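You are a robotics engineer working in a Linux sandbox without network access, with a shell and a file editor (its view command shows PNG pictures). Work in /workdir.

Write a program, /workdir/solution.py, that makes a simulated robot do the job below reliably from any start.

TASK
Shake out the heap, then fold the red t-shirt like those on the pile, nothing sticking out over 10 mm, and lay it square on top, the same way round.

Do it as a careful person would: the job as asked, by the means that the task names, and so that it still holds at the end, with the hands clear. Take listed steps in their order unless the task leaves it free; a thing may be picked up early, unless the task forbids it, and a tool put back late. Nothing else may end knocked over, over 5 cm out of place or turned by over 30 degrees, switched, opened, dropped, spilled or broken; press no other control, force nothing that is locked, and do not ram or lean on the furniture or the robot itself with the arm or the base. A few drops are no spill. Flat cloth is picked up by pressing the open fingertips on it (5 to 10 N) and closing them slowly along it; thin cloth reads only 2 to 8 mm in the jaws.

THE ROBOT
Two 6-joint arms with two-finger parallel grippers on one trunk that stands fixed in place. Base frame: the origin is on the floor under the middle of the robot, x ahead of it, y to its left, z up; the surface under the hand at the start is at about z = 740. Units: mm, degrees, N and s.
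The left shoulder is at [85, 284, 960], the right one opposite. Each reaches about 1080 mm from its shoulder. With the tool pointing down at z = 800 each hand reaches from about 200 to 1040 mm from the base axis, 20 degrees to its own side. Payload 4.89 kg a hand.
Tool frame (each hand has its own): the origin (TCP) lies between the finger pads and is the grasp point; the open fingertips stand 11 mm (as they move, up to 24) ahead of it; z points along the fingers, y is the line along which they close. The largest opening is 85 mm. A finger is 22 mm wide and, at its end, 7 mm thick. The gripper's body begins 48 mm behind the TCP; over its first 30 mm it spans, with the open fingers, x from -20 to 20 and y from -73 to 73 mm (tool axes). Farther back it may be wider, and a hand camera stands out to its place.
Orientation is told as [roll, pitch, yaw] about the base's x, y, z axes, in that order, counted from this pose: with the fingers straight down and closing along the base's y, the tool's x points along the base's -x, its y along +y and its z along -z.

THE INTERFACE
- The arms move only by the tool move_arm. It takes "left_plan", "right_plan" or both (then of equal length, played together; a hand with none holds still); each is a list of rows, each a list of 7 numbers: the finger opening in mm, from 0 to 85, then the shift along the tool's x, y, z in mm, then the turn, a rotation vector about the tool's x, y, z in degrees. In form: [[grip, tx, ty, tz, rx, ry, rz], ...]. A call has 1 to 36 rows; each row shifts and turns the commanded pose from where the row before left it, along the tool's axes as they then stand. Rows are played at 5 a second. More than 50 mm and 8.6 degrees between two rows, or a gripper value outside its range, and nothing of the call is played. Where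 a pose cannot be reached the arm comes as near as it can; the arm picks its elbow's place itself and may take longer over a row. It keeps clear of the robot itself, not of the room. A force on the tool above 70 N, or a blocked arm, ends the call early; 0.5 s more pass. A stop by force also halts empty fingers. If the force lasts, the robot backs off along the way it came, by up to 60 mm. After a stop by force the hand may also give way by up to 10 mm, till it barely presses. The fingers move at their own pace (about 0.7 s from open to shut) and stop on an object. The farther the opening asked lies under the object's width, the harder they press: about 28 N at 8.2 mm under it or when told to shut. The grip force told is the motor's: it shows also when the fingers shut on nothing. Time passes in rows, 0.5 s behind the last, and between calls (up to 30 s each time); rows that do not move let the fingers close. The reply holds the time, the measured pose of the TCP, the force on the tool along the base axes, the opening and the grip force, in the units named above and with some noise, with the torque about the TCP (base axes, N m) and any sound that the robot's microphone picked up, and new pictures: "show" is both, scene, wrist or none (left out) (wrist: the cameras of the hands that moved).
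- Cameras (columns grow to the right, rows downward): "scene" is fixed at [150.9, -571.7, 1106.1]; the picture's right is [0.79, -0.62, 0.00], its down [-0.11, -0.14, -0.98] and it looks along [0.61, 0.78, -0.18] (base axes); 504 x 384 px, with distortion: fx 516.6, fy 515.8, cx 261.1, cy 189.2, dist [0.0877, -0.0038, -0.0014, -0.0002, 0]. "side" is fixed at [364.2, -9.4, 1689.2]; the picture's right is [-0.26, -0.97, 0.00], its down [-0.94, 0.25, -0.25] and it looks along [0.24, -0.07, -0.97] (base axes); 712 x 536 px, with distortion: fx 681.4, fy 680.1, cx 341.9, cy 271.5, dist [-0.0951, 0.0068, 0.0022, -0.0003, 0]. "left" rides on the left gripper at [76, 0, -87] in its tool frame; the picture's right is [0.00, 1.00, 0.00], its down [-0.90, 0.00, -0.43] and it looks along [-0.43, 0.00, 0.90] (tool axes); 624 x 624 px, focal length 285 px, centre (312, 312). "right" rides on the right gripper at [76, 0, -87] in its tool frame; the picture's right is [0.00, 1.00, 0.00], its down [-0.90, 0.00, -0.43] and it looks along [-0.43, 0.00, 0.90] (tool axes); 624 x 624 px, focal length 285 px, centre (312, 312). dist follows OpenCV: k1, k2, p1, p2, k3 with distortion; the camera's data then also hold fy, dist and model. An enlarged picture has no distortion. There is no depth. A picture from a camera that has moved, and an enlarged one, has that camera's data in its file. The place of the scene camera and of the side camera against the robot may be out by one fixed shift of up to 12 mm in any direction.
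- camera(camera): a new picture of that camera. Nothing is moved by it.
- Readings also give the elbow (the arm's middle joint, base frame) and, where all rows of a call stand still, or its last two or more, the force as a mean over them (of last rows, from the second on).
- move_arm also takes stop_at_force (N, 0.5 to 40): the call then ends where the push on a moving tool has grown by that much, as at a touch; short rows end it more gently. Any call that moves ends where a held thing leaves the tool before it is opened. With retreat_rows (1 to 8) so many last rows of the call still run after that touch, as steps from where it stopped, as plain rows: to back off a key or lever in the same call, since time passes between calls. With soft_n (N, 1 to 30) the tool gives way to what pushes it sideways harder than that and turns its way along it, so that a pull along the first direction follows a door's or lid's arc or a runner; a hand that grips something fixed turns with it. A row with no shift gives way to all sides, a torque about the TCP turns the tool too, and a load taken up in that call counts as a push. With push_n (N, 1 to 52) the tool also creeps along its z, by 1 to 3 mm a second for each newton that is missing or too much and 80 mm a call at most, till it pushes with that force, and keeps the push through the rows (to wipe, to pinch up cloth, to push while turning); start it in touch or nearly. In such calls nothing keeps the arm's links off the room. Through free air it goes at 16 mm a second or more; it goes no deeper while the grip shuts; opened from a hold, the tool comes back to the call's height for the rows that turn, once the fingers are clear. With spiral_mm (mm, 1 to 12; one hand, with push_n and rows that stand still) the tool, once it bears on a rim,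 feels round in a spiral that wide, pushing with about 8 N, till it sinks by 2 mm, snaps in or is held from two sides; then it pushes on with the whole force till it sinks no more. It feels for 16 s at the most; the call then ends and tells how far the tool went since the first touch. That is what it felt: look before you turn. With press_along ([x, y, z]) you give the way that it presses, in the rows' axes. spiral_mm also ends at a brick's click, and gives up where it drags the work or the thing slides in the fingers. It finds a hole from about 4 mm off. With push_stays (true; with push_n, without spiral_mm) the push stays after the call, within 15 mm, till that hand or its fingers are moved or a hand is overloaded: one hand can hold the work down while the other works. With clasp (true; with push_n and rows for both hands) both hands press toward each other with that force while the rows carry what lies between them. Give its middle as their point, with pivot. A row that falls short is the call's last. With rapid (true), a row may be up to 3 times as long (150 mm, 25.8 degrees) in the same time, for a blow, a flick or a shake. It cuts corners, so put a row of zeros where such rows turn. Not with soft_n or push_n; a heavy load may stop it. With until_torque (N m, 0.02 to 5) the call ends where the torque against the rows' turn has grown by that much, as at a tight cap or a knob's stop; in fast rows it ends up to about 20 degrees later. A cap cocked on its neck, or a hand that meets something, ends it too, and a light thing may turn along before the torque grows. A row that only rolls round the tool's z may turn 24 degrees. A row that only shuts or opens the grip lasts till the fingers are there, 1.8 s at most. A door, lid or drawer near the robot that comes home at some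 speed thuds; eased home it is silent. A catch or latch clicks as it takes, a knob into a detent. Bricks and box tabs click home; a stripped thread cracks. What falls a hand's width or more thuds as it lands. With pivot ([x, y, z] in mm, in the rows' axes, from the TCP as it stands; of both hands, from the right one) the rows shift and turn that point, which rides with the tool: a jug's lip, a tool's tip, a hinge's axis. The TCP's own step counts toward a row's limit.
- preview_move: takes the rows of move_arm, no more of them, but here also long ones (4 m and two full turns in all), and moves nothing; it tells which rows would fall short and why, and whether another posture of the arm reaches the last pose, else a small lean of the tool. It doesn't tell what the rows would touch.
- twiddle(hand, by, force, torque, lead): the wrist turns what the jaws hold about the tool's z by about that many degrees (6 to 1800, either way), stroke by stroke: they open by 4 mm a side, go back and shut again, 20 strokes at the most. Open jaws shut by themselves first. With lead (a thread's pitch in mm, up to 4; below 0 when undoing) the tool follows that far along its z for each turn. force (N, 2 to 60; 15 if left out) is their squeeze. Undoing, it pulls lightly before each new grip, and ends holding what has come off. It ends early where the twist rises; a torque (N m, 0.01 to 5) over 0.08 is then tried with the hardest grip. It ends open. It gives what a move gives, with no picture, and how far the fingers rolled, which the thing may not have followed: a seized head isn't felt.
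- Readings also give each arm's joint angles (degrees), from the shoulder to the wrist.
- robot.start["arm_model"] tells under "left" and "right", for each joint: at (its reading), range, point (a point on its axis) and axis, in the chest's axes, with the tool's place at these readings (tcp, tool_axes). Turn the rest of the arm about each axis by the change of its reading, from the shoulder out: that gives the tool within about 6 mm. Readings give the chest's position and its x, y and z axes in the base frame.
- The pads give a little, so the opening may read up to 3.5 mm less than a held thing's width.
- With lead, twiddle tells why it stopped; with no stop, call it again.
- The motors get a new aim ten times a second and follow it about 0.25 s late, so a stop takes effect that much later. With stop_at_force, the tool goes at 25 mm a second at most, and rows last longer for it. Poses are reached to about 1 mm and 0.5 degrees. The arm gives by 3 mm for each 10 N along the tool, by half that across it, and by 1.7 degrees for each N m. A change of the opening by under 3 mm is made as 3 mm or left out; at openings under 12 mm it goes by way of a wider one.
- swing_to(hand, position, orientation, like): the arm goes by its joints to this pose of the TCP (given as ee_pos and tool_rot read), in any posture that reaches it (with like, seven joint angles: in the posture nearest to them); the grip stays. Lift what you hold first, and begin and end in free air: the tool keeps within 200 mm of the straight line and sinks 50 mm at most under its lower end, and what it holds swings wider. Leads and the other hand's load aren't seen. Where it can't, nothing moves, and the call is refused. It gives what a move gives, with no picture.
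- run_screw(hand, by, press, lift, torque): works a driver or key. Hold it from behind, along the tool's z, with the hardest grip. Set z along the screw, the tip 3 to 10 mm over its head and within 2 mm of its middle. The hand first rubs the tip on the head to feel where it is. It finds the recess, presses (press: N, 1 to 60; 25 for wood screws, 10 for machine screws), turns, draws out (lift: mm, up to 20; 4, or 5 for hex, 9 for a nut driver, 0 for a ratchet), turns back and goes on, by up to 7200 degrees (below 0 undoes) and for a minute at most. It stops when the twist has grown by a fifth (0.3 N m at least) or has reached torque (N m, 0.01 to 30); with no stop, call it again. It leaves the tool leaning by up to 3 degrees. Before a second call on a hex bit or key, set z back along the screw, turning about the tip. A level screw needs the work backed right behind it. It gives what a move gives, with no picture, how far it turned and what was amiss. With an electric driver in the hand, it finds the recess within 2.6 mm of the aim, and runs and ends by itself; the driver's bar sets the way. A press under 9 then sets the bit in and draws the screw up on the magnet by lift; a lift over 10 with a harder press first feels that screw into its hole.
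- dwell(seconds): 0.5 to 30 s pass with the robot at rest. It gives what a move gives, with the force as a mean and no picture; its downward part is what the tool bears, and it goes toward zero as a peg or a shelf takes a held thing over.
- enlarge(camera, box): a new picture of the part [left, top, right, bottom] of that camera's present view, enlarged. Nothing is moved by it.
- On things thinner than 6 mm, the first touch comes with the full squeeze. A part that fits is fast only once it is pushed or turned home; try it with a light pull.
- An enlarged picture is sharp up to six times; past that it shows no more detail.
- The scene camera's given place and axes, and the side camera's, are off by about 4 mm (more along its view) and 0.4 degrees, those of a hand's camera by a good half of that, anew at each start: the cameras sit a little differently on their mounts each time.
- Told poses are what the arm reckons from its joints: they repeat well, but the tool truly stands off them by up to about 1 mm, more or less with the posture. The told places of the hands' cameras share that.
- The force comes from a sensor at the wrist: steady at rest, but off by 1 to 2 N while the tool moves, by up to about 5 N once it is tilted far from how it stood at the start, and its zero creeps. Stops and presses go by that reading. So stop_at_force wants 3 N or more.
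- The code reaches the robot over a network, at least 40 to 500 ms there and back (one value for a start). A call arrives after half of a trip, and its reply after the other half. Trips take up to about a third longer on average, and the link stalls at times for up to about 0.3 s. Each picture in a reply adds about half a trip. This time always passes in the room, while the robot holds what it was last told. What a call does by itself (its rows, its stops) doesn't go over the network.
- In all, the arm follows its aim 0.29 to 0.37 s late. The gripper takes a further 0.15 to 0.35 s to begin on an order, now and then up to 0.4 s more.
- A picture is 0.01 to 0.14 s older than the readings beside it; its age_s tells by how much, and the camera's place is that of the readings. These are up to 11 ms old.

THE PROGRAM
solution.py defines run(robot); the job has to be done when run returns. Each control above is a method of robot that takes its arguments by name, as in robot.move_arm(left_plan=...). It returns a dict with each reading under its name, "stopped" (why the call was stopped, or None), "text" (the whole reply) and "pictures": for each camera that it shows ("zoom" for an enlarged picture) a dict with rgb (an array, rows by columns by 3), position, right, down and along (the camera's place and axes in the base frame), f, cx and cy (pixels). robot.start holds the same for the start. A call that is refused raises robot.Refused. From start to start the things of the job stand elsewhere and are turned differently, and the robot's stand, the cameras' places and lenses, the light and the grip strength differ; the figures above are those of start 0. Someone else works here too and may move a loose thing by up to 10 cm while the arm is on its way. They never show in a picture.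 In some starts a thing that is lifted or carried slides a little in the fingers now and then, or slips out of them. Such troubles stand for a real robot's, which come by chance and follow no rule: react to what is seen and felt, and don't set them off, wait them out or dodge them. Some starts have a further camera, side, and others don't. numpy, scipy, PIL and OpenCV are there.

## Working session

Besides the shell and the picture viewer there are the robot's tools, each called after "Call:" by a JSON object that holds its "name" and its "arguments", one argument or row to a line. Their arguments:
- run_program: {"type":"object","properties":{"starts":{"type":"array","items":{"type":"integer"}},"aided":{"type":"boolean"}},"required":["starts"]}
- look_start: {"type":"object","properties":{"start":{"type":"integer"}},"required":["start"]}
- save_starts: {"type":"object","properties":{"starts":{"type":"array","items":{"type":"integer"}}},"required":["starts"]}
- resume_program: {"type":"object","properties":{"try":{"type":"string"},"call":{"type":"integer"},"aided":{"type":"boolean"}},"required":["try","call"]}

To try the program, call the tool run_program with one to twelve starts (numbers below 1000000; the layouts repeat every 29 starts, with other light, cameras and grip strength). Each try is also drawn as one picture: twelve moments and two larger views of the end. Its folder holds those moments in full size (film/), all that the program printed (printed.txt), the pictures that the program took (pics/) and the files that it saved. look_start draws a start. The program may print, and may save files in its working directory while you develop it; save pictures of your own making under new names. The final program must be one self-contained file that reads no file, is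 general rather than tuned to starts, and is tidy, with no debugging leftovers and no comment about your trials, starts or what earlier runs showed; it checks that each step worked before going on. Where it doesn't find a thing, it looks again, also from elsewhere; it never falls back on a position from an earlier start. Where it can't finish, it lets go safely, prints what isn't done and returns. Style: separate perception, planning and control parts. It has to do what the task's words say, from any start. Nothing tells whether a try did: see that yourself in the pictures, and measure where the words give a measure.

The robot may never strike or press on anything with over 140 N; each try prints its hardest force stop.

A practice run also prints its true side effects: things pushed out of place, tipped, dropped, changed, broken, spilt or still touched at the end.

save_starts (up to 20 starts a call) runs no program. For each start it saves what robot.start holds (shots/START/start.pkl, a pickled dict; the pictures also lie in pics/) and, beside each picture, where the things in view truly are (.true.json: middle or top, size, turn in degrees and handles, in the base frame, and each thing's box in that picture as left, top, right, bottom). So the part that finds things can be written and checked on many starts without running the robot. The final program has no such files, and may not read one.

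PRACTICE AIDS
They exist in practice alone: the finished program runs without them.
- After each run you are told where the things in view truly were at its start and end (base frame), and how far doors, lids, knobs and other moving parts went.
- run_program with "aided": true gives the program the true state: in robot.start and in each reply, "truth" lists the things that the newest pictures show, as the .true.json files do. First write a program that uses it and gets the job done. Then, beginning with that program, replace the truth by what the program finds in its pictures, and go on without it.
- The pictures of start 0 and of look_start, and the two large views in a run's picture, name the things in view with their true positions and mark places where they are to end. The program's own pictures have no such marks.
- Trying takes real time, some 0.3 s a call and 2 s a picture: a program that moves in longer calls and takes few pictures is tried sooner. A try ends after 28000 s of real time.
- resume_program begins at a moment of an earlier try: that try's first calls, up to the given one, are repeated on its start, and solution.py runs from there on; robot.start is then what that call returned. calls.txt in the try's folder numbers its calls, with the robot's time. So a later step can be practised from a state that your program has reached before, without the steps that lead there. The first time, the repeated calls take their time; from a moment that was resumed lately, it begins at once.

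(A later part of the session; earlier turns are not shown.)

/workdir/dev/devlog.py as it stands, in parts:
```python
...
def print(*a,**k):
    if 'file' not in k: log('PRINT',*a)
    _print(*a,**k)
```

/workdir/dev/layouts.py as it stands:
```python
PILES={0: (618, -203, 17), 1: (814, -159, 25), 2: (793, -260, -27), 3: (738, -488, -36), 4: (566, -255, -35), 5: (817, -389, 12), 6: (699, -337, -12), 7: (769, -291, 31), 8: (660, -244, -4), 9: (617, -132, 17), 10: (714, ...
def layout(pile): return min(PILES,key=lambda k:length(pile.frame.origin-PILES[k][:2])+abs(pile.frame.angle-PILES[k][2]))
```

Call:
{"name": "run_program", "arguments": {
  "starts": [256,257,258,259,260,261,267,271,275,277,279,280],
  "aided": false
}}

```text
start 256: the program ran to its end; ended at 956 s after 319 calls; force stops 0; side effects: none; picture: runs/049_start256/film.png
truly, at the start (base frame, mm): patched red t-shirt middle [630.0, -126.0, 763.0], its own corners (two of the hem, then the upper outer ends) [[544.0, -158.0, 742.0], [622.0, -206.0, 755.0], [697.0, -206.0, 751.0], [581.0, -30.0, 741.0]], the middle of its top edge [741.0, -145.0, 755.0], 24% lying open; short divider middle [495.0, 233.0, 757.0], turned -180.0 degrees; long divider middle [495.0, 268.0, 757.0], turned -180.0 degrees; folded yellow t-shirt middle [607.0, -323.0, 770.0], turned -93.0 degrees; short divider middle [495.0, 303.0, 757.0], turned -180.0 degrees; long divider middle [495.0, 338.0, 757.0], turned -180.0 degrees; divider holder middle [495.0, 303.0, 746.0], turned -90.0 degrees; leaflet middle [749.0, 525.0, 873.0], turned -90.0 degrees; short divider middle [495.0, 373.0, 757.0], turned -180.0 degrees; folded blue t-shirt middle [613.0, -318.0, 750.0], turned -95.0 degrees
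truly, at the end (base frame, mm): patched red t-shirt middle [599.0, -327.0, 796.0], its own corners (two of the hem, then the upper outer ends) [[680.0, -286.0, 785.0], [658.0, -364.0, 803.0], [624.0, -382.0, 802.0], [664.0, -271.0, 793.0]], the middle of its top edge [697.0, -354.0, 782.0], 28% lying open; short divider middle [495.0, 373.0, 757.0], turned -180.0 degrees; long divider middle [495.0, 338.0, 757.0], turned -180.0 degrees; short divider middle [495.0, 303.0, 757.0], turned -180.0 degrees; folded yellow t-shirt middle [605.0, -325.0, 770.0], turned -93.0 degrees; long divider middle [495.0, 268.0, 757.0], turned -180.0 degrees; green button tube middle [348.0, 337.0, 762.0], turned -90.0 degrees; divider holder middle [495.0, 303.0, 746.0], turned -90.0 degrees; short divider middle [495.0, 233.0, 757.0], turned -180.0 degrees; folded blue t-shirt middle [611.0, -320.0, 750.0], turned -96.0 degrees; blue darning wool middle [282.0, 375.0, 761.0], turned -90.0 degrees; leaflet middle [749.0, 525.0, 873.0], turned -90.0 degrees; pink chalk shaker middle [282.0, 300.0, 760.0], turned -90.0 degrees
Starting over: something sticks out at a side.
Starting over: it isn't as wide as those on the pile and something sticks out at a side.
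The shirt lies folded on the pile.

start 257: the program ran to its end; ended at 194 s after 64 calls; force stops 0; side effects: none; picture: runs/049_start257/film.png
truly, at the start (base frame, mm): patched red t-shirt middle [761.0, 12.0, 763.0], its own corners (two of the hem, then the upper outer ends) [[670.0, 19.0, 742.0], [721.0, -58.0, 755.0], [789.0, -88.0, 751.0], [756.0, 119.0, 741.0]], the middle of its top edge [854.0, -51.0, 755.0], 24% lying open; short divider middle [645.0, 283.0, 757.0], turned -180.0 degrees; folded yellow t-shirt middle [644.0, -246.0, 770.0], turned -127.0 degrees; long divider middle [645.0, 318.0, 757.0], turned -180.0 degrees; folded blue t-shirt middle [645.0, -242.0, 750.0], turned -130.0 degrees; pink chalk shaker middle [432.0, 350.0, 760.0], turned -90.0 degrees; short divider middle [645.0, 353.0, 757.0], turned -180.0 degrees; green button tube middle [498.0, 388.0, 762.0], turned -90.0 degrees; divider holder middle [645.0, 353.0, 746.0], turned -90.0 degrees; long divider middle [645.0, 388.0, 757.0], turned -180.0 degrees; blue darning wool middle [432.0, 425.0, 761.0], turned -90.0 degrees; short divider middle [645.0, 423.0, 757.0], turned -180.0 degrees
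truly, at the end (base frame, mm): patched red t-shirt middle [637.0, -243.0, 796.0], its own corners (two of the hem, then the upper outer ends) [[727.0, -253.0, 787.0], [656.0, -321.0, 792.0], [635.0, -288.0, 800.0], [694.0, -227.0, 806.0]], the middle of its top edge [715.0, -308.0, 782.0], 28% lying open; green button tube middle [498.0, 388.0, 762.0], turned -90.0 degrees; blue darning wool middle [432.0, 425.0, 761.0], turned -90.0 degrees; pink chalk shaker middle [432.0, 350.0, 760.0], turned -90.0 degrees; long divider middle [645.0, 388.0, 757.0], turned -180.0 degrees; short divider middle [645.0, 423.0, 757.0], turned -180.0 degrees; short divider middle [645.0, 353.0, 757.0], turned -180.0 degrees; long divider middle [645.0, 318.0, 757.0], turned -180.0 degrees; divider holder middle [645.0, 353.0, 746.0], turned -90.0 degrees; short divider middle [645.0, 283.0, 757.0], turned -180.0 degrees; folded yellow t-shirt middle [644.0, -246.0, 770.0], turned -127.0 degrees
The shirt lies folded on the pile.

start 258: the program ran to its end; ended at 287 s after 101 calls; force stops 0; side effects: none; picture: runs/049_start258/film.png
truly, at the start (base frame, mm): patched red t-shirt middle [791.0, -71.0, 763.0], its own corners (two of the hem, then the upper outer ends) [[702.0, -87.0, 742.0], [769.0, -149.0, 755.0], [843.0, -162.0, 751.0], [761.0, 32.0, 741.0]], the middle of its top edge [897.0, -109.0, 755.0], 24% lying open; short divider middle [645.0, 283.0, 757.0], turned -180.0 degrees; long divider middle [645.0, 318.0, 757.0], turned -180.0 degrees; short divider middle [645.0, 353.0, 757.0], turned -180.0 degrees; divider holder middle [645.0, 353.0, 746.0], turned -90.0 degrees; long divider middle [645.0, 388.0, 757.0], turned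 -180.0 degrees; green button tube middle [498.0, 387.0, 762.0], turned -90.0 degrees; short divider middle [645.0, 423.0, 757.0], turned -180.0 degrees; pink chalk shaker middle [432.0, 350.0, 760.0], turned -90.0 degrees; blue darning wool middle [432.0, 425.0, 761.0], turned -90.0 degrees; folded yellow t-shirt middle [805.0, -303.0, 770.0], turned -121.0 degrees; folded blue t-shirt middle [807.0, -298.0, 750.0], turned -124.0 degrees
truly, at the end (base frame, mm): patched red t-shirt middle [799.0, -300.0, 794.0], its own corners (two of the hem, then the upper outer ends) [[880.0, -314.0, 792.0], [831.0, -390.0, 788.0], [854.0, -327.0, 788.0], [867.0, -311.0, 797.0]], the middle of its top edge [890.0, -349.0, 782.0], 29% lying open; green button tube middle [498.0, 387.0, 762.0], turned -90.0 degrees; blue darning wool middle [432.0, 425.0, 761.0], turned -90.0 degrees; pink chalk shaker middle [432.0, 350.0, 760.0], turned -90.0 degrees; long divider middle [645.0, 388.0, 757.0], turned -180.0 degrees; short divider middle [645.0, 423.0, 757.0], turned -180.0 degrees; short divider middle [645.0, 353.0, 757.0], turned -180.0 degrees; long divider middle [645.0, 318.0, 757.0], turned -180.0 degrees; divider holder middle [645.0, 353.0, 746.0], turned -90.0 degrees; short divider middle [645.0, 283.0, 757.0], turned -180.0 degrees
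The shirt lies folded on the pile.

start 259: the program ran to its end; ended at 1000 s after 324 calls; force stops 0; side effects: none; picture: runs/049_start259/film.png
truly, at the start (base frame, mm): patched red t-shirt middle [707.0, -58.0, 763.0], its own corners (two of the hem, then the upper outer ends) [[616.0, -58.0, 742.0], [672.0, -131.0, 755.0], [743.0, -156.0, 751.0], [695.0, 49.0, 741.0]], the middle of its top edge [805.0, -114.0, 755.0], 24% lying open; folded yellow t-shirt middle [727.0, -259.0, 770.0], turned -95.0 degrees; long divider middle [595.0, 318.0, 757.0], turned -180.0 degrees; short divider middle [595.0, 283.0, 757.0], turned -180.0 degrees; short divider middle [595.0, 353.0, 757.0], turned -180.0 degrees; folded blue t-shirt middle [732.0, -255.0, 750.0], turned -97.0 degrees; long divider middle [595.0, 388.0, 757.0], turned -180.0 degrees; divider holder middle [595.0, 353.0, 746.0], turned -90.0 degrees; short divider middle [595.0, 423.0, 757.0], turned -180.0 degrees; green button tube middle [448.0, 387.0, 762.0], turned -90.0 degrees; leaflet middle [849.0, 575.0, 873.0], turned -90.0 degrees
truly, at the end (base frame, mm): patched red t-shirt middle [719.0, -263.0, 796.0], its own corners (two of the hem, then the upper outer ends) [[775.0, -242.0, 798.0], [801.0, -313.0, 795.0], [737.0, -299.0, 792.0], [746.0, -212.0, 801.0]], the middle of its top edge [819.0, -279.0, 782.0], 27% lying open
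Starting over: it isn't square and something sticks out at a side.
Starting over: something sticks out at a side.
The shirt lies folded on the pile.

start 260: the program ran to its end; ended at 216 s after 65 calls; force stops 0; side effects: none; picture: runs/049_start260/film.png
truly, at the start (base frame, mm): patched red t-shirt middle [761.0, -68.0, 763.0], its own corners (two of the hem, then the upper outer ends) [[672.0, -53.0, 742.0], [715.0, -134.0, 755.0], [780.0, -171.0, 751.0], [767.0, 39.0, 741.0]], the middle of its top edge [849.0, -139.0, 755.0], 24% lying open; short divider middle [645.0, 183.0, 757.0], turned -180.0 degrees; long divider middle [645.0, 218.0, 757.0], turned -180.0 degrees; green button tube middle [498.0, 288.0, 762.0], turned -90.0 degrees; pink chalk shaker middle [432.0, 250.0, 760.0], turned -90.0 degrees; short divider middle [645.0, 253.0, 757.0], turned -180.0 degrees; divider holder middle [645.0, 253.0, 746.0], turned -90.0 degrees; long divider middle [645.0, 288.0, 757.0], turned -180.0 degrees; blue darning wool middle [432.0, 325.0, 761.0], turned -90.0 degrees; short divider middle [645.0, 323.0, 757.0], turned -180.0 degrees; folded yellow t-shirt middle [757.0, -364.0, 770.0], turned -91.0 degrees; folded blue t-shirt middle [763.0, -359.0, 750.0], turned -93.0 degrees
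truly, at the end (base frame, mm): patched red t-shirt middle [750.0, -371.0, 795.0], its own corners (two of the hem, then the upper outer ends) [[838.0, -326.0, 786.0], [806.0, -452.0, 790.0], [804.0, -425.0, 797.0], [806.0, -337.0, 797.0]], the middle of its top edge [850.0, -372.0, 782.0], 29% lying open; blue darning wool middle [432.0, 325.0, 761.0], turned -90.0 degrees; green button tube middle [498.0, 288.0, 762.0], turned -90.0 degrees; pink chalk shaker middle [432.0, 250.0, 760.0], turned -90.0 degrees; short divider middle [645.0, 323.0, 757.0], turned -180.0 degrees; long divider middle [645.0, 288.0, 757.0], turned -180.0 degrees; short divider middle [645.0, 253.0, 757.0], turned -180.0 degrees
The shirt lies folded on the pile.

start 261: the program ran to its end; ended at 374 s after 118 calls; force stops 0; side effects: none; picture: runs/049_start261/film.png
truly, at the start (base frame, mm): patched red t-shirt middle [722.0, 109.0, 763.0], its own corners (two of the hem, then the upper outer ends) [[643.0, 63.0, 742.0], [728.0, 29.0, 755.0], [802.0, 42.0, 751.0], [658.0, 195.0, 741.0]], the middle of its top edge [835.0, 109.0, 755.0], 24% lying open; folded yellow t-shirt middle [618.0, -203.0, 770.0], turned -73.0 degrees; folded blue t-shirt middle [621.0, -193.0, 750.0], turned -76.0 degrees; short divider middle [545.0, 383.0, 757.0], turned -180.0 degrees; long divider middle [545.0, 418.0, 757.0], turned -180.0 degrees; short divider middle [545.0, 453.0, 757.0], turned -180.0 degrees; divider holder middle [545.0, 453.0, 746.0], turned -90.0 degrees; long divider middle [545.0, 488.0, 757.0], turned -180.0 degrees; number four slice middle [605.0, -500.0, 749.0], turned -180.0 degrees; number two slice middle [725.0, -501.0, 749.0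], turned -180.0 degrees; short divider middle [545.0, 523.0, 757.0], turned -180.0 degrees; green button tube middle [398.0, 487.0, 762.0], turned -90.0 degrees; pink chalk shaker middle [332.0, 450.0, 760.0], turned -90.0 degrees; hem plate middle [828.0, -510.0, 744.0], turned 90.0 degrees
truly, at the end (base frame, mm): patched red t-shirt middle [614.0, -210.0, 797.0], its own corners (two of the hem, then the upper outer ends) [[643.0, -149.0, 801.0], [706.0, -238.0, 785.0], [656.0, -240.0, 799.0], [634.0, -145.0, 792.0]], the middle of its top edge [719.0, -194.0, 780.0], 28% lying open; short divider middle [545.0, 383.0, 757.0], turned -180.0 degrees; long divider middle [545.0, 418.0, 757.0], turned -180.0 degrees; short divider middle [545.0, 453.0, 757.0], turned -180.0 degrees; green button tube middle [398.0, 487.0, 762.0], turned -90.0 degrees; long divider middle [545.0, 488.0, 757.0], turned -180.0 degrees; divider holder middle [545.0, 453.0, 746.0], turned -90.0 degrees; short divider middle [545.0, 523.0, 757.0], turned -180.0 degrees; number four slice middle [605.0, -500.0, 749.0], turned -180.0 degrees; folded yellow t-shirt middle [618.0, -203.0, 770.0], turned -73.0 degrees
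The shirt lies folded on the pile.

start 267: the program ran to its end; ended at 263 s after 90 calls; force stops 0; side effects: none; picture: runs/049_start267/film.png
truly, at the start (base frame, mm): patched red t-shirt middle [777.0, -67.0, 763.0], its own corners (two of the hem, then the upper outer ends) [[686.0, -69.0, 742.0], [744.0, -140.0, 755.0], [815.0, -164.0, 751.0], [763.0, 39.0, 741.0]], the middle of its top edge [876.0, -121.0, 755.0], 24% lying open; short divider middle [645.0, 283.0, 757.0], turned -180.0 degrees; long divider middle [645.0, 318.0, 757.0], turned -180.0 degrees; short divider middle [645.0, 353.0, 757.0], turned -180.0 degrees; divider holder middle [645.0, 353.0, 746.0], turned -90.0 degrees; long divider middle [645.0, 388.0, 757.0], turned -180.0 degrees; short divider middle [645.0, 423.0, 757.0], turned -180.0 degrees; green button tube middle [498.0, 387.0, 762.0], turned -90.0 degrees; folded yellow t-shirt middle [699.0, -337.0, 770.0], turned -102.0 degrees; pink chalk shaker middle [432.0, 350.0, 760.0], turned -90.0 degrees; folded blue t-shirt middle [703.0, -333.0, 750.0], turned -104.0 degrees; blue darning wool middle [432.0, 425.0, 761.0], turned -90.0 degrees; leaflet middle [899.0, 575.0, 873.0], turned -90.0 degrees; number four slice middle [705.0, -600.0, 749.0], turned -180.0 degrees
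truly, at the end (base frame, mm): patched red t-shirt middle [684.0, -337.0, 796.0], its own corners (two of the hem, then the upper outer ends) [[763.0, -332.0, 793.0], [743.0, -386.0, 793.0], [681.0, -377.0, 791.0], [716.0, -313.0, 801.0]], the middle of its top edge [777.0, -348.0, 782.0], 27% lying open; green button tube middle [498.0, 387.0, 762.0], turned -90.0 degrees; blue darning wool middle [432.0, 425.0, 761.0], turned -90.0 degrees; pink chalk shaker middle [432.0, 350.0, 760.0], turned -90.0 degrees; long divider middle [645.0, 388.0, 757.0], turned -180.0 degrees; short divider middle [645.0, 423.0, 757.0], turned -180.0 degrees; short divider middle [645.0, 353.0, 757.0], turned -180.0 degrees; long divider middle [645.0, 318.0, 757.0], turned -180.0 degrees; divider holder middle [645.0, 353.0, 746.0], turned -90.0 degrees; short divider middle [645.0, 283.0, 757.0], turned -180.0 degrees; folded yellow t-shirt middle [699.0, -337.0, 770.0], turned -102.0 degrees
The shirt lies folded on the pile.

start 271: the program ran to its end; ended at 192 s after 64 calls; force stops 0; side effects: none; picture: runs/049_start271/film.png
truly, at the start (base frame, mm): patched red t-shirt middle [609.0, -108.0, 763.0], its own corners (two of the hem, then the upper outer ends) [[520.0, -91.0, 742.0], [561.0, -173.0, 755.0], [625.0, -209.0, 751.0], [618.0, -1.0, 741.0]], the middle of its top edge [694.0, -182.0, 755.0], 24% lying open; folded yellow t-shirt middle [714.0, -298.0, 770.0], turned -88.0 degrees; folded blue t-shirt middle [720.0, -292.0, 750.0], turned -91.0 degrees; short divider middle [495.0, 233.0, 757.0], turned -180.0 degrees; long divider middle [495.0, 268.0, 757.0], turned -180.0 degrees; short divider middle [495.0, 303.0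, 757.0], turned -180.0 degrees; divider holder middle [495.0, 303.0, 746.0], turned -90.0 degrees; long divider middle [495.0, 338.0, 757.0], turned -180.0 degrees; short divider middle [495.0, 373.0, 757.0], turned -180.0 degrees; number two slice middle [675.0, -651.0, 749.0], turned -180.0 degrees; leaflet middle [748.0, 525.0, 873.0], turned -90.0 degrees; hem plate middle [778.0, -660.0, 744.0], turned 90.0 degrees; green button tube middle [348.0, 338.0, 762.0], turned -90.0 degrees; number four slice middle [555.0, -649.0, 749.0], turned -180.0 degrees
truly, at the end (base frame, mm): patched red t-shirt middle [703.0, -300.0, 796.0], its own corners (two of the hem, then the upper outer ends) [[768.0, -276.0, 785.0], [769.0, -341.0, 802.0], [753.0, -347.0, 800.0], [737.0, -271.0, 796.0]], the middle of its top edge [805.0, -293.0, 782.0], 27% lying open; short divider middle [495.0, 373.0, 757.0], turned -180.0 degrees; long divider middle [495.0, 338.0, 757.0], turned -180.0 degrees; short divider middle [495.0, 303.0, 757.0], turned -180.0 degrees; green button tube middle [348.0, 338.0, 762.0], turned -90.0 degrees; long divider middle [495.0, 268.0, 757.0], turned -180.0 degrees; divider holder middle [495.0, 303.0, 746.0], turned -90.0 degrees; short divider middle [495.0, 233.0, 757.0], turned -180.0 degrees; leaflet middle [748.0, 525.0, 873.0], turned -90.0 degrees
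The shirt lies folded on the pile.

start 275: the program ran to its end; ended at 699 s after 229 calls; force stops 0; side effects: none; picture: runs/049_start275/film.png
truly, at the start (base frame, mm): patched red t-shirt middle [634.0, -43.0, 763.0], its own corners (two of the hem, then the upper outer ends) [[559.0, -95.0, 742.0], [646.0, -123.0, 755.0], [718.0, -104.0, 751.0], [564.0, 38.0, 741.0]], the middle of its top edge [746.0, -35.0, 755.0], 24% lying open; folded yellow t-shirt middle [754.0, -336.0, 770.0], turned -61.0 degrees; folded blue t-shirt middle [755.0, -329.0, 750.0], turned -63.0 degrees; short divider middle [495.0, 233.0, 757.0], turned -180.0 degrees; long divider middle [495.0, 268.0, 757.0], turned -180.0 degrees; short divider middle [495.0, 303.0, 757.0], turned -180.0 degrees; divider holder middle [495.0, 303.0, 746.0], turned -90.0 degrees; long divider middle [495.0, 338.0, 757.0], turned -180.0 degrees; short divider middle [495.0, 373.0, 757.0], turned -180.0 degrees; green button tube middle [348.0, 337.0, 762.0], turned -90.0 degrees; number four slice middle [555.0, -650.0, 749.0], turned -180.0 degrees
truly, at the end (base frame, mm): patched red t-shirt middle [744.0, -345.0, 796.0], its own corners (two of the hem, then the upper outer ends) [[801.0, -290.0, 786.0], [816.0, -324.0, 796.0], [782.0, -368.0, 804.0], [749.0, -296.0, 795.0]], the middle of its top edge [831.0, -307.0, 782.0], 27% lying open; short divider middle [495.0, 373.0, 757.0], turned -180.0 degrees; long divider middle [495.0, 338.0, 757.0], turned -180.0 degrees; short divider middle [495.0, 303.0, 757.0], turned -180.0 degrees; long divider middle [495.0, 268.0, 757.0], turned -180.0 degrees; green button tube middle [348.0, 337.0, 762.0],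 turned -90.0 degrees; divider holder middle [495.0, 303.0, 746.0], turned -90.0 degrees; short divider middle [495.0, 233.0, 757.0], turned -180.0 degrees; leaflet middle [749.0, 525.0, 873.0], turned -90.0 degrees; pink chalk shaker middle [282.0, 300.0, 760.0], turned -90.0 degrees
The shirt lies folded on the pile.

start 277: the program ran to its end; ended at 192 s after 63 calls; force stops 0; side effects: none; picture: runs/049_start277/film.png
truly, at the start (base frame, mm): patched red t-shirt middle [789.0, -52.0, 763.0], its own corners (two of the hem, then the upper outer ends) [[713.0, -103.0, 742.0], [800.0, -132.0, 755.0], [873.0, -114.0, 751.0], [719.0, 30.0, 741.0]], the middle of its top edge [901.0, -44.0, 755.0], 24% lying open; short divider middle [695.0, 233.0, 757.0], turned -180.0 degrees; long divider middle [695.0, 268.0, 757.0], turned -180.0 degrees; folded yellow t-shirt middle [709.0, -271.0, 770.0], turned -91.0 degrees; short divider middle [695.0, 303.0, 757.0], turned -180.0 degrees; divider holder middle [695.0, 303.0, 746.0], turned -90.0 degrees; long divider middle [695.0, 338.0, 757.0], turned -180.0 degrees; folded blue t-shirt middle [715.0, -266.0, 750.0], turned -93.0 degrees; green button tube middle [548.0, 338.0, 762.0], turned -90.0 degrees; short divider middle [695.0, 373.0, 757.0], turned -180.0 degrees; pink chalk shaker middle [482.0, 300.0, 760.0], turned -90.0 degrees; blue darning wool middle [482.0, 375.0, 761.0], turned -90.0 degrees; number four slice middle [755.0, -649.0, 749.0], turned -180.0 degrees
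truly, at the end (base frame, mm): patched red t-shirt middle [704.0, -275.0, 796.0], its own corners (two of the hem, then the upper outer ends) [[785.0, -241.0, 791.0], [772.0, -343.0, 791.0], [737.0, -335.0, 798.0], [740.0, -241.0, 804.0]], the middle of its top edge [802.0, -277.0, 782.0], 29% lying open; blue darning wool middle [482.0, 375.0, 761.0], turned -90.0 degrees; green button tube middle [548.0, 338.0, 762.0], turned -90.0 degrees; pink chalk shaker middle [482.0, 300.0, 760.0], turned -90.0 degrees; short divider middle [695.0, 373.0, 757.0], turned -180.0 degrees; long divider middle [695.0, 338.0, 757.0], turned -180.0 degrees
The shirt lies folded on the pile.

start 279: the program ran to its end; ended at 317 s after 100 calls; force stops 0; side effects: none; picture: runs/049_start279/film.png
truly, at the start (base frame, mm): patched red t-shirt middle [600.0, -18.0, 763.0], its own corners (two of the hem, then the upper outer ends) [[509.0, -25.0, 742.0], [571.0, -93.0, 755.0], [643.0, -112.0, 751.0], [579.0, 88.0, 741.0]], the middle of its top edge [701.0, -66.0, 755.0], 24% lying open; short divider middle [495.0, 333.0, 757.0], turned -180.0 degrees; long divider middle [495.0, 368.0, 757.0], turned -180.0 degrees; short divider middle [495.0, 403.0, 757.0], turned -180.0 degrees; folded yellow t-shirt middle [684.0, -238.0, 770.0], turned -101.0 degrees; long divider middle [495.0, 438.0, 757.0], turned -180.0 degrees; divider holder middle [495.0, 403.0, 746.0], turned -90.0 degrees; short divider middle [495.0, 473.0, 757.0], turned -180.0 degrees; folded blue t-shirt middle [688.0, -234.0, 750.0], turned -104.0 degrees; green button tube middle [348.0, 437.0, 762.0], turned -90.0 degrees; leaflet middle [749.0, 625.0, 873.0], turned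 -90.0 degrees; pink chalk shaker middle [282.0, 400.0, 760.0], turned -90.0 degrees; blue darning wool middle [282.0, 475.0, 761.0], turned -90.0 degrees; number four slice middle [555.0, -550.0, 749.0], turned -180.0 degrees; number two slice middle [675.0, -551.0, 749.0], turned -180.0 degrees
truly, at the end (base frame, mm): patched red t-shirt middle [678.0, -237.0, 797.0], its own corners (two of the hem, then the upper outer ends) [[770.0, -208.0, 788.0], [738.0, -293.0, 789.0], [678.0, -282.0, 802.0], [731.0, -195.0, 806.0]], the middle of its top edge [774.0, -263.0, 782.0], 28% lying open; short divider middle [495.0, 403.0, 757.0], turned -180.0 degrees; long divider middle [495.0, 368.0, 757.0], turned -180.0 degrees; long divider middle [495.0, 438.0, 757.0], turned -180.0 degrees; short divider middle [495.0, 333.0, 757.0], turned -180.0 degrees; short divider middle [495.0, 473.0, 757.0], turned -180.0 degrees; divider holder middle [495.0, 403.0, 746.0], turned -90.0 degrees; green button tube middle [348.0, 437.0, 762.0], turned -90.0 degrees; number four slice middle [555.0, -550.0, 749.0], turned -180.0 degrees; pink chalk shaker middle [282.0, 400.0, 760.0], turned -90.0 degrees; blue darning wool middle [282.0, 475.0, 761.0], turned -90.0 degrees
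The shirt lies folded on the pile.

start 280: the program ran to its end; ended at 179 s after 62 calls; force stops 0; side effects: none; picture: runs/049_start280/film.png
truly, at the start (base frame, mm): patched red t-shirt middle [670.0, 78.0, 763.0], its own corners (two of the hem, then the upper outer ends) [[584.0, 47.0, 742.0], [661.0, -2.0, 755.0], [736.0, -2.0, 751.0], [622.0, 174.0, 741.0]], the middle of its top edge [780.0, 58.0, 755.0], 24% lying open; folded yellow t-shirt middle [729.0, -192.0, 770.0], turned -111.0 degrees; folded blue t-shirt middle [732.0, -189.0, 750.0], turned -114.0 degrees; short divider middle [495.0, 333.0, 757.0], turned -180.0 degrees; long divider middle [495.0, 368.0, 757.0], turned -180.0 degrees; short divider middle [495.0, 403.0, 757.0], turned -180.0 degrees; divider holder middle [495.0, 403.0, 746.0], turned -90.0 degrees; long divider middle [495.0, 438.0, 757.0], turned -180.0 degrees; short divider middle [495.0, 473.0, 757.0], turned -180.0 degrees; green button tube middle [348.0, 437.0, 762.0], turned -90.0 degrees; pink chalk shaker middle [282.0, 400.0, 760.0], turned -90.0 degrees; blue darning wool middle [282.0, 475.0, 761.0], turned -90.0 degrees
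truly, at the end (base frame, mm): patched red t-shirt middle [732.0, -194.0, 794.0], its own corners (two of the hem, then the upper outer ends) [[824.0, -195.0, 786.0], [772.0, -287.0, 788.0], [736.0, -271.0, 790.0], [770.0, -172.0, 794.0]], the middle of its top edge [824.0, -224.0, 778.0], 29% lying open; short divider middle [495.0, 403.0, 757.0], turned -180.0 degrees; long divider middle [495.0, 368.0, 757.0], turned -180.0 degrees; long divider middle [495.0, 438.0, 757.0], turned -180.0 degrees; short divider middle [495.0, 333.0, 757.0], turned -180.0 degrees; short divider middle [495.0, 473.0, 757.0], turned -180.0 degrees; divider holder middle [495.0, 403.0, 746.0], turned -90.0 degrees; green button tube middle [348.0, 437.0, 762.0], turned -90.0 degrees; number four slice middle [555.0, -550.0, 749.0], turned -180.0 degrees; pink chalk shaker middle [282.0, 400.0, 760.0], turned -90.0 degrees; blue darning wool middle [282.0, 475.0, 761.0], turned -90.0 degrees
The shirt lies folded on the pile.
```

```bash
cd /workdir && cmp solution.py dev/solution_049.py && wc -l solution.py && python3 dev/judge.py 049 dev/a.png 300 256 257 258 259 260 261 267 271 275 277 279 280
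```

```text
1670 solution.py
256 L 199 W 184 fill 0.88 out 5.5 lead 4.2 turn -2.6 edges [ -3. -10.] [-1. -4.]
257 L 207 W 174 fill 0.88 out 5.7 lead 5.0 turn 0.2 edges [-5. -0.] [ 3. -6.]
258 L 212 W 190 fill 0.83 out 9.8 lead 12.6 turn -2.4 edges [ -7. -10.] [6. 1.]
259 L 205 W 175 fill 0.86 out 7.6 lead 5.2 turn -2.0 edges [-4. -7.] [ -1. -11.]
260 L 202 W 191 fill 0.86 out 6.1 lead 10.6 turn -2.3 edges [ -4. -19.] [-4. -7.]
261 L 203 W 177 fill 0.88 out 5.8 lead 9.0 turn -3.8 edges [ 4. -8.] [11. -8.]
267 L 195 W 178 fill 0.90 out 2.9 lead 7.5 turn -0.7 edges [-8. -6.] [-12.  -8.]
271 L 204 W 171 fill 0.90 out 4.5 lead 6.0 turn 1.4 edges [-8.  2.] [-1. -8.]
275 L 199 W 174 fill 0.88 out 4.2 lead 7.8 turn -2.2 edges [-7. -3.] [-5. -7.]
277 L 202 W 186 fill 0.87 out 6.8 lead 7.3 turn -2.0 edges [ -5. -11.] [-2. -4.]
279 L 201 W 178 fill 0.88 out 4.9 lead 7.4 turn -3.9 edges [-3. -5.] [-1. -4.]
280 L 201 W 187 fill 0.90 out 5.7 lead 5.0 turn -0.3 edges [ 6. -8.] [ 7. -1.]
```

View /workdir/dev/a.png

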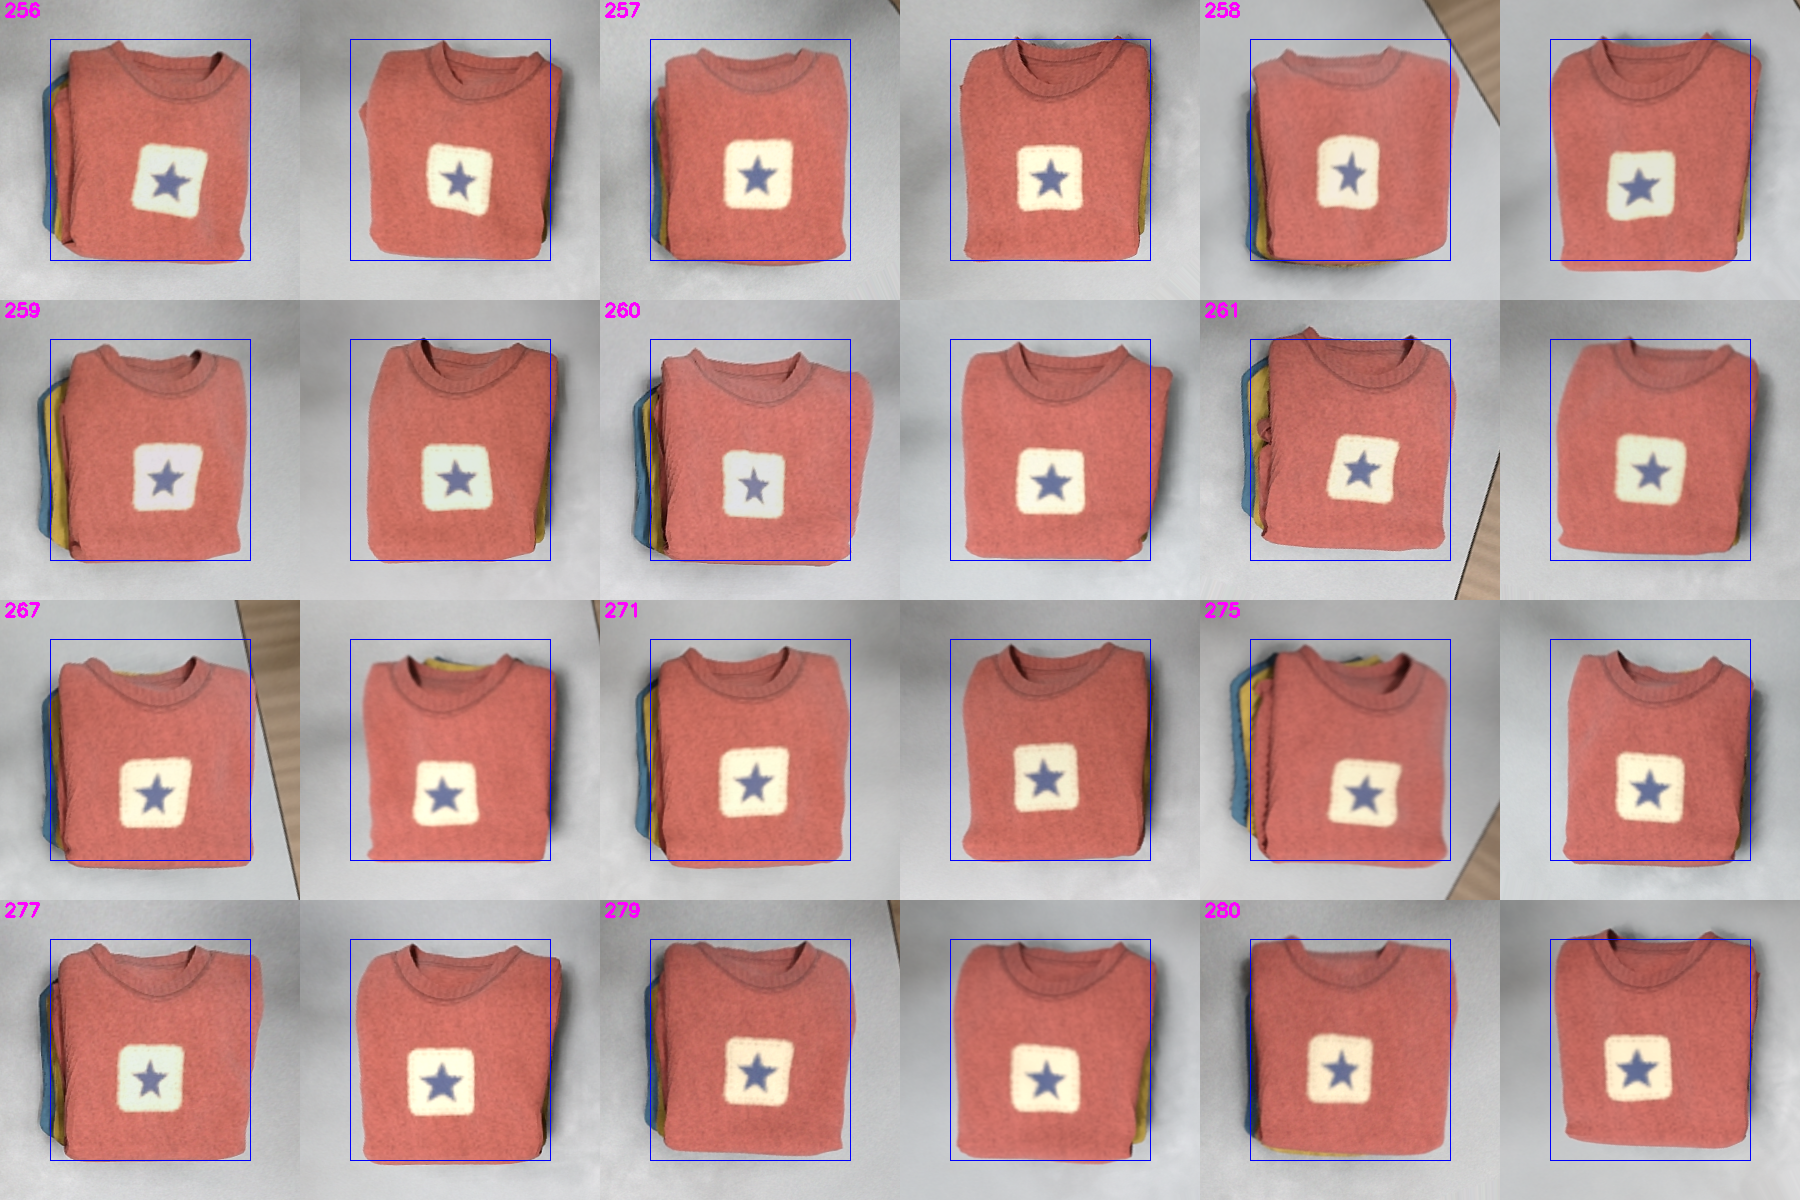

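```bash
cd /workdir && cat dev/judge.py && ls | head -50 && ls -d */049* 2>/dev/null
```

```text
# judge.py run out size starts...: last look of each hand in the true pile's frame, measures, and the film's last frame
import sys; ARG=sys.argv[1:]
exec(open('dev/load.py').read()); exec(open('dev/layouts.py').read().split('def ')[0])
ims=[]; SZ=int(ARG[2])
for s in ARG[3:]:
    run=f'{ARG[0]}_start{s}'; x,y,a=PILES[int(s)%29]; F=S.Frame(np.array([x,y],float),a)
    last=sorted(glob.glob(f'runs/{run}/pics/*_left.png'))[-1]; row=[]; phs=[]
    for f in (last,last.replace('left','right')):
        ph=photo(f); phs.append(ph); g=S.Grid((-135,-135),(135,135),270/SZ); g.xy=F.world(g.xy[:SZ,:SZ]); im=show(ph.rectify(g,802)[0])
        c=lambda u,v:(int(SZ/2-v*SZ/270),int(SZ/2-u*SZ/270)); cv2.rectangle(im,c(99.5,90),c(-99.5,-90),(255,0,0),1); row.append(im)
    cl=S.Cloth(phs,S.spot_shirt(phs),794); p=S.Packet(cl,a); L=F.local(cl.outline)
    print(s,'L %.0f W %.0f fill %.2f out %.1f lead %.1f turn %.1f'%(p.length,p.width,cl.area/p.length/p.width,p.sticking_out(),p.collar_lead(),S.wrap(p.frame.angle-a)),'edges',(L.min(0)+(99.5,90)).round(),(L.max(0)-(99.5,90)).round())
    fm=cv2.imread(f'runs/{run}/film.png')[600:,640:]; row.append(cv2.resize(fm[:,120:520],(SZ,SZ),interpolation=cv2.INTER_AREA))
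    cv2.putText(row[0],s,(4,16),0,0.6,(255,0,255),2); ims+=row[:2]
tile(ims,6,ARG[1])
dev
pics
runs
shots
solution.py
src
start0
runs/049_start256
runs/049_start257
runs/049_start258
runs/049_start259
runs/049_start260
runs/049_start261
runs/049_start267
runs/049_start271
runs/049_start275
runs/049_start277
runs/049_start279
runs/049_start280
```

```bash
cd /workdir && ls runs/049_start258 runs/049_start258/film && python3 - <<'E'
import cv2,numpy as np
ims=[]
for s in (256,257,258,259,260,261,267,271,275,277,279,280):
    im=cv2.imread(f'runs/049_start{s}/film.png')
    print(im.shape)
    ims.append(im[600:])
    cv2.putText(ims[-1],str(s),(8,60),0,1.2,(255,0,255),3)
for k in range(2):
    rows=[np.hstack(ims[6*k+2*i:6*k+2*i+2]) for i in range(3)]
    out=np.vstack(rows)
    cv2.imwrite(f'dev/end{k}.png',cv2.resize(out,None,fx=0.78,fy=0.78,interpolation=cv2.INTER_AREA))
E
```

```text
runs/049_start258:
calls.txt
film
film.png
pics
printed.txt
solution.py

runs/049_start258/film:
00_0s.png
01_26s.png
02_48s.png
03_63s.png
04_80s.png
05_106s.png
06_131s.png
07_159s.png
08_190s.png
09_213s.png
10_251s.png
11_287s.png
(1000, 1280, 3)
(1000, 1280, 3)
(1000, 1280, 3)
(1000, 1280, 3)
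(1000, 1280, 3)
(1000, 1280, 3)
(1000, 1280, 3)
(1000, 1280, 3)
(1000, 1280, 3)
(1000, 1280, 3)
(1000, 1280, 3)
(1000, 1280, 3)
```

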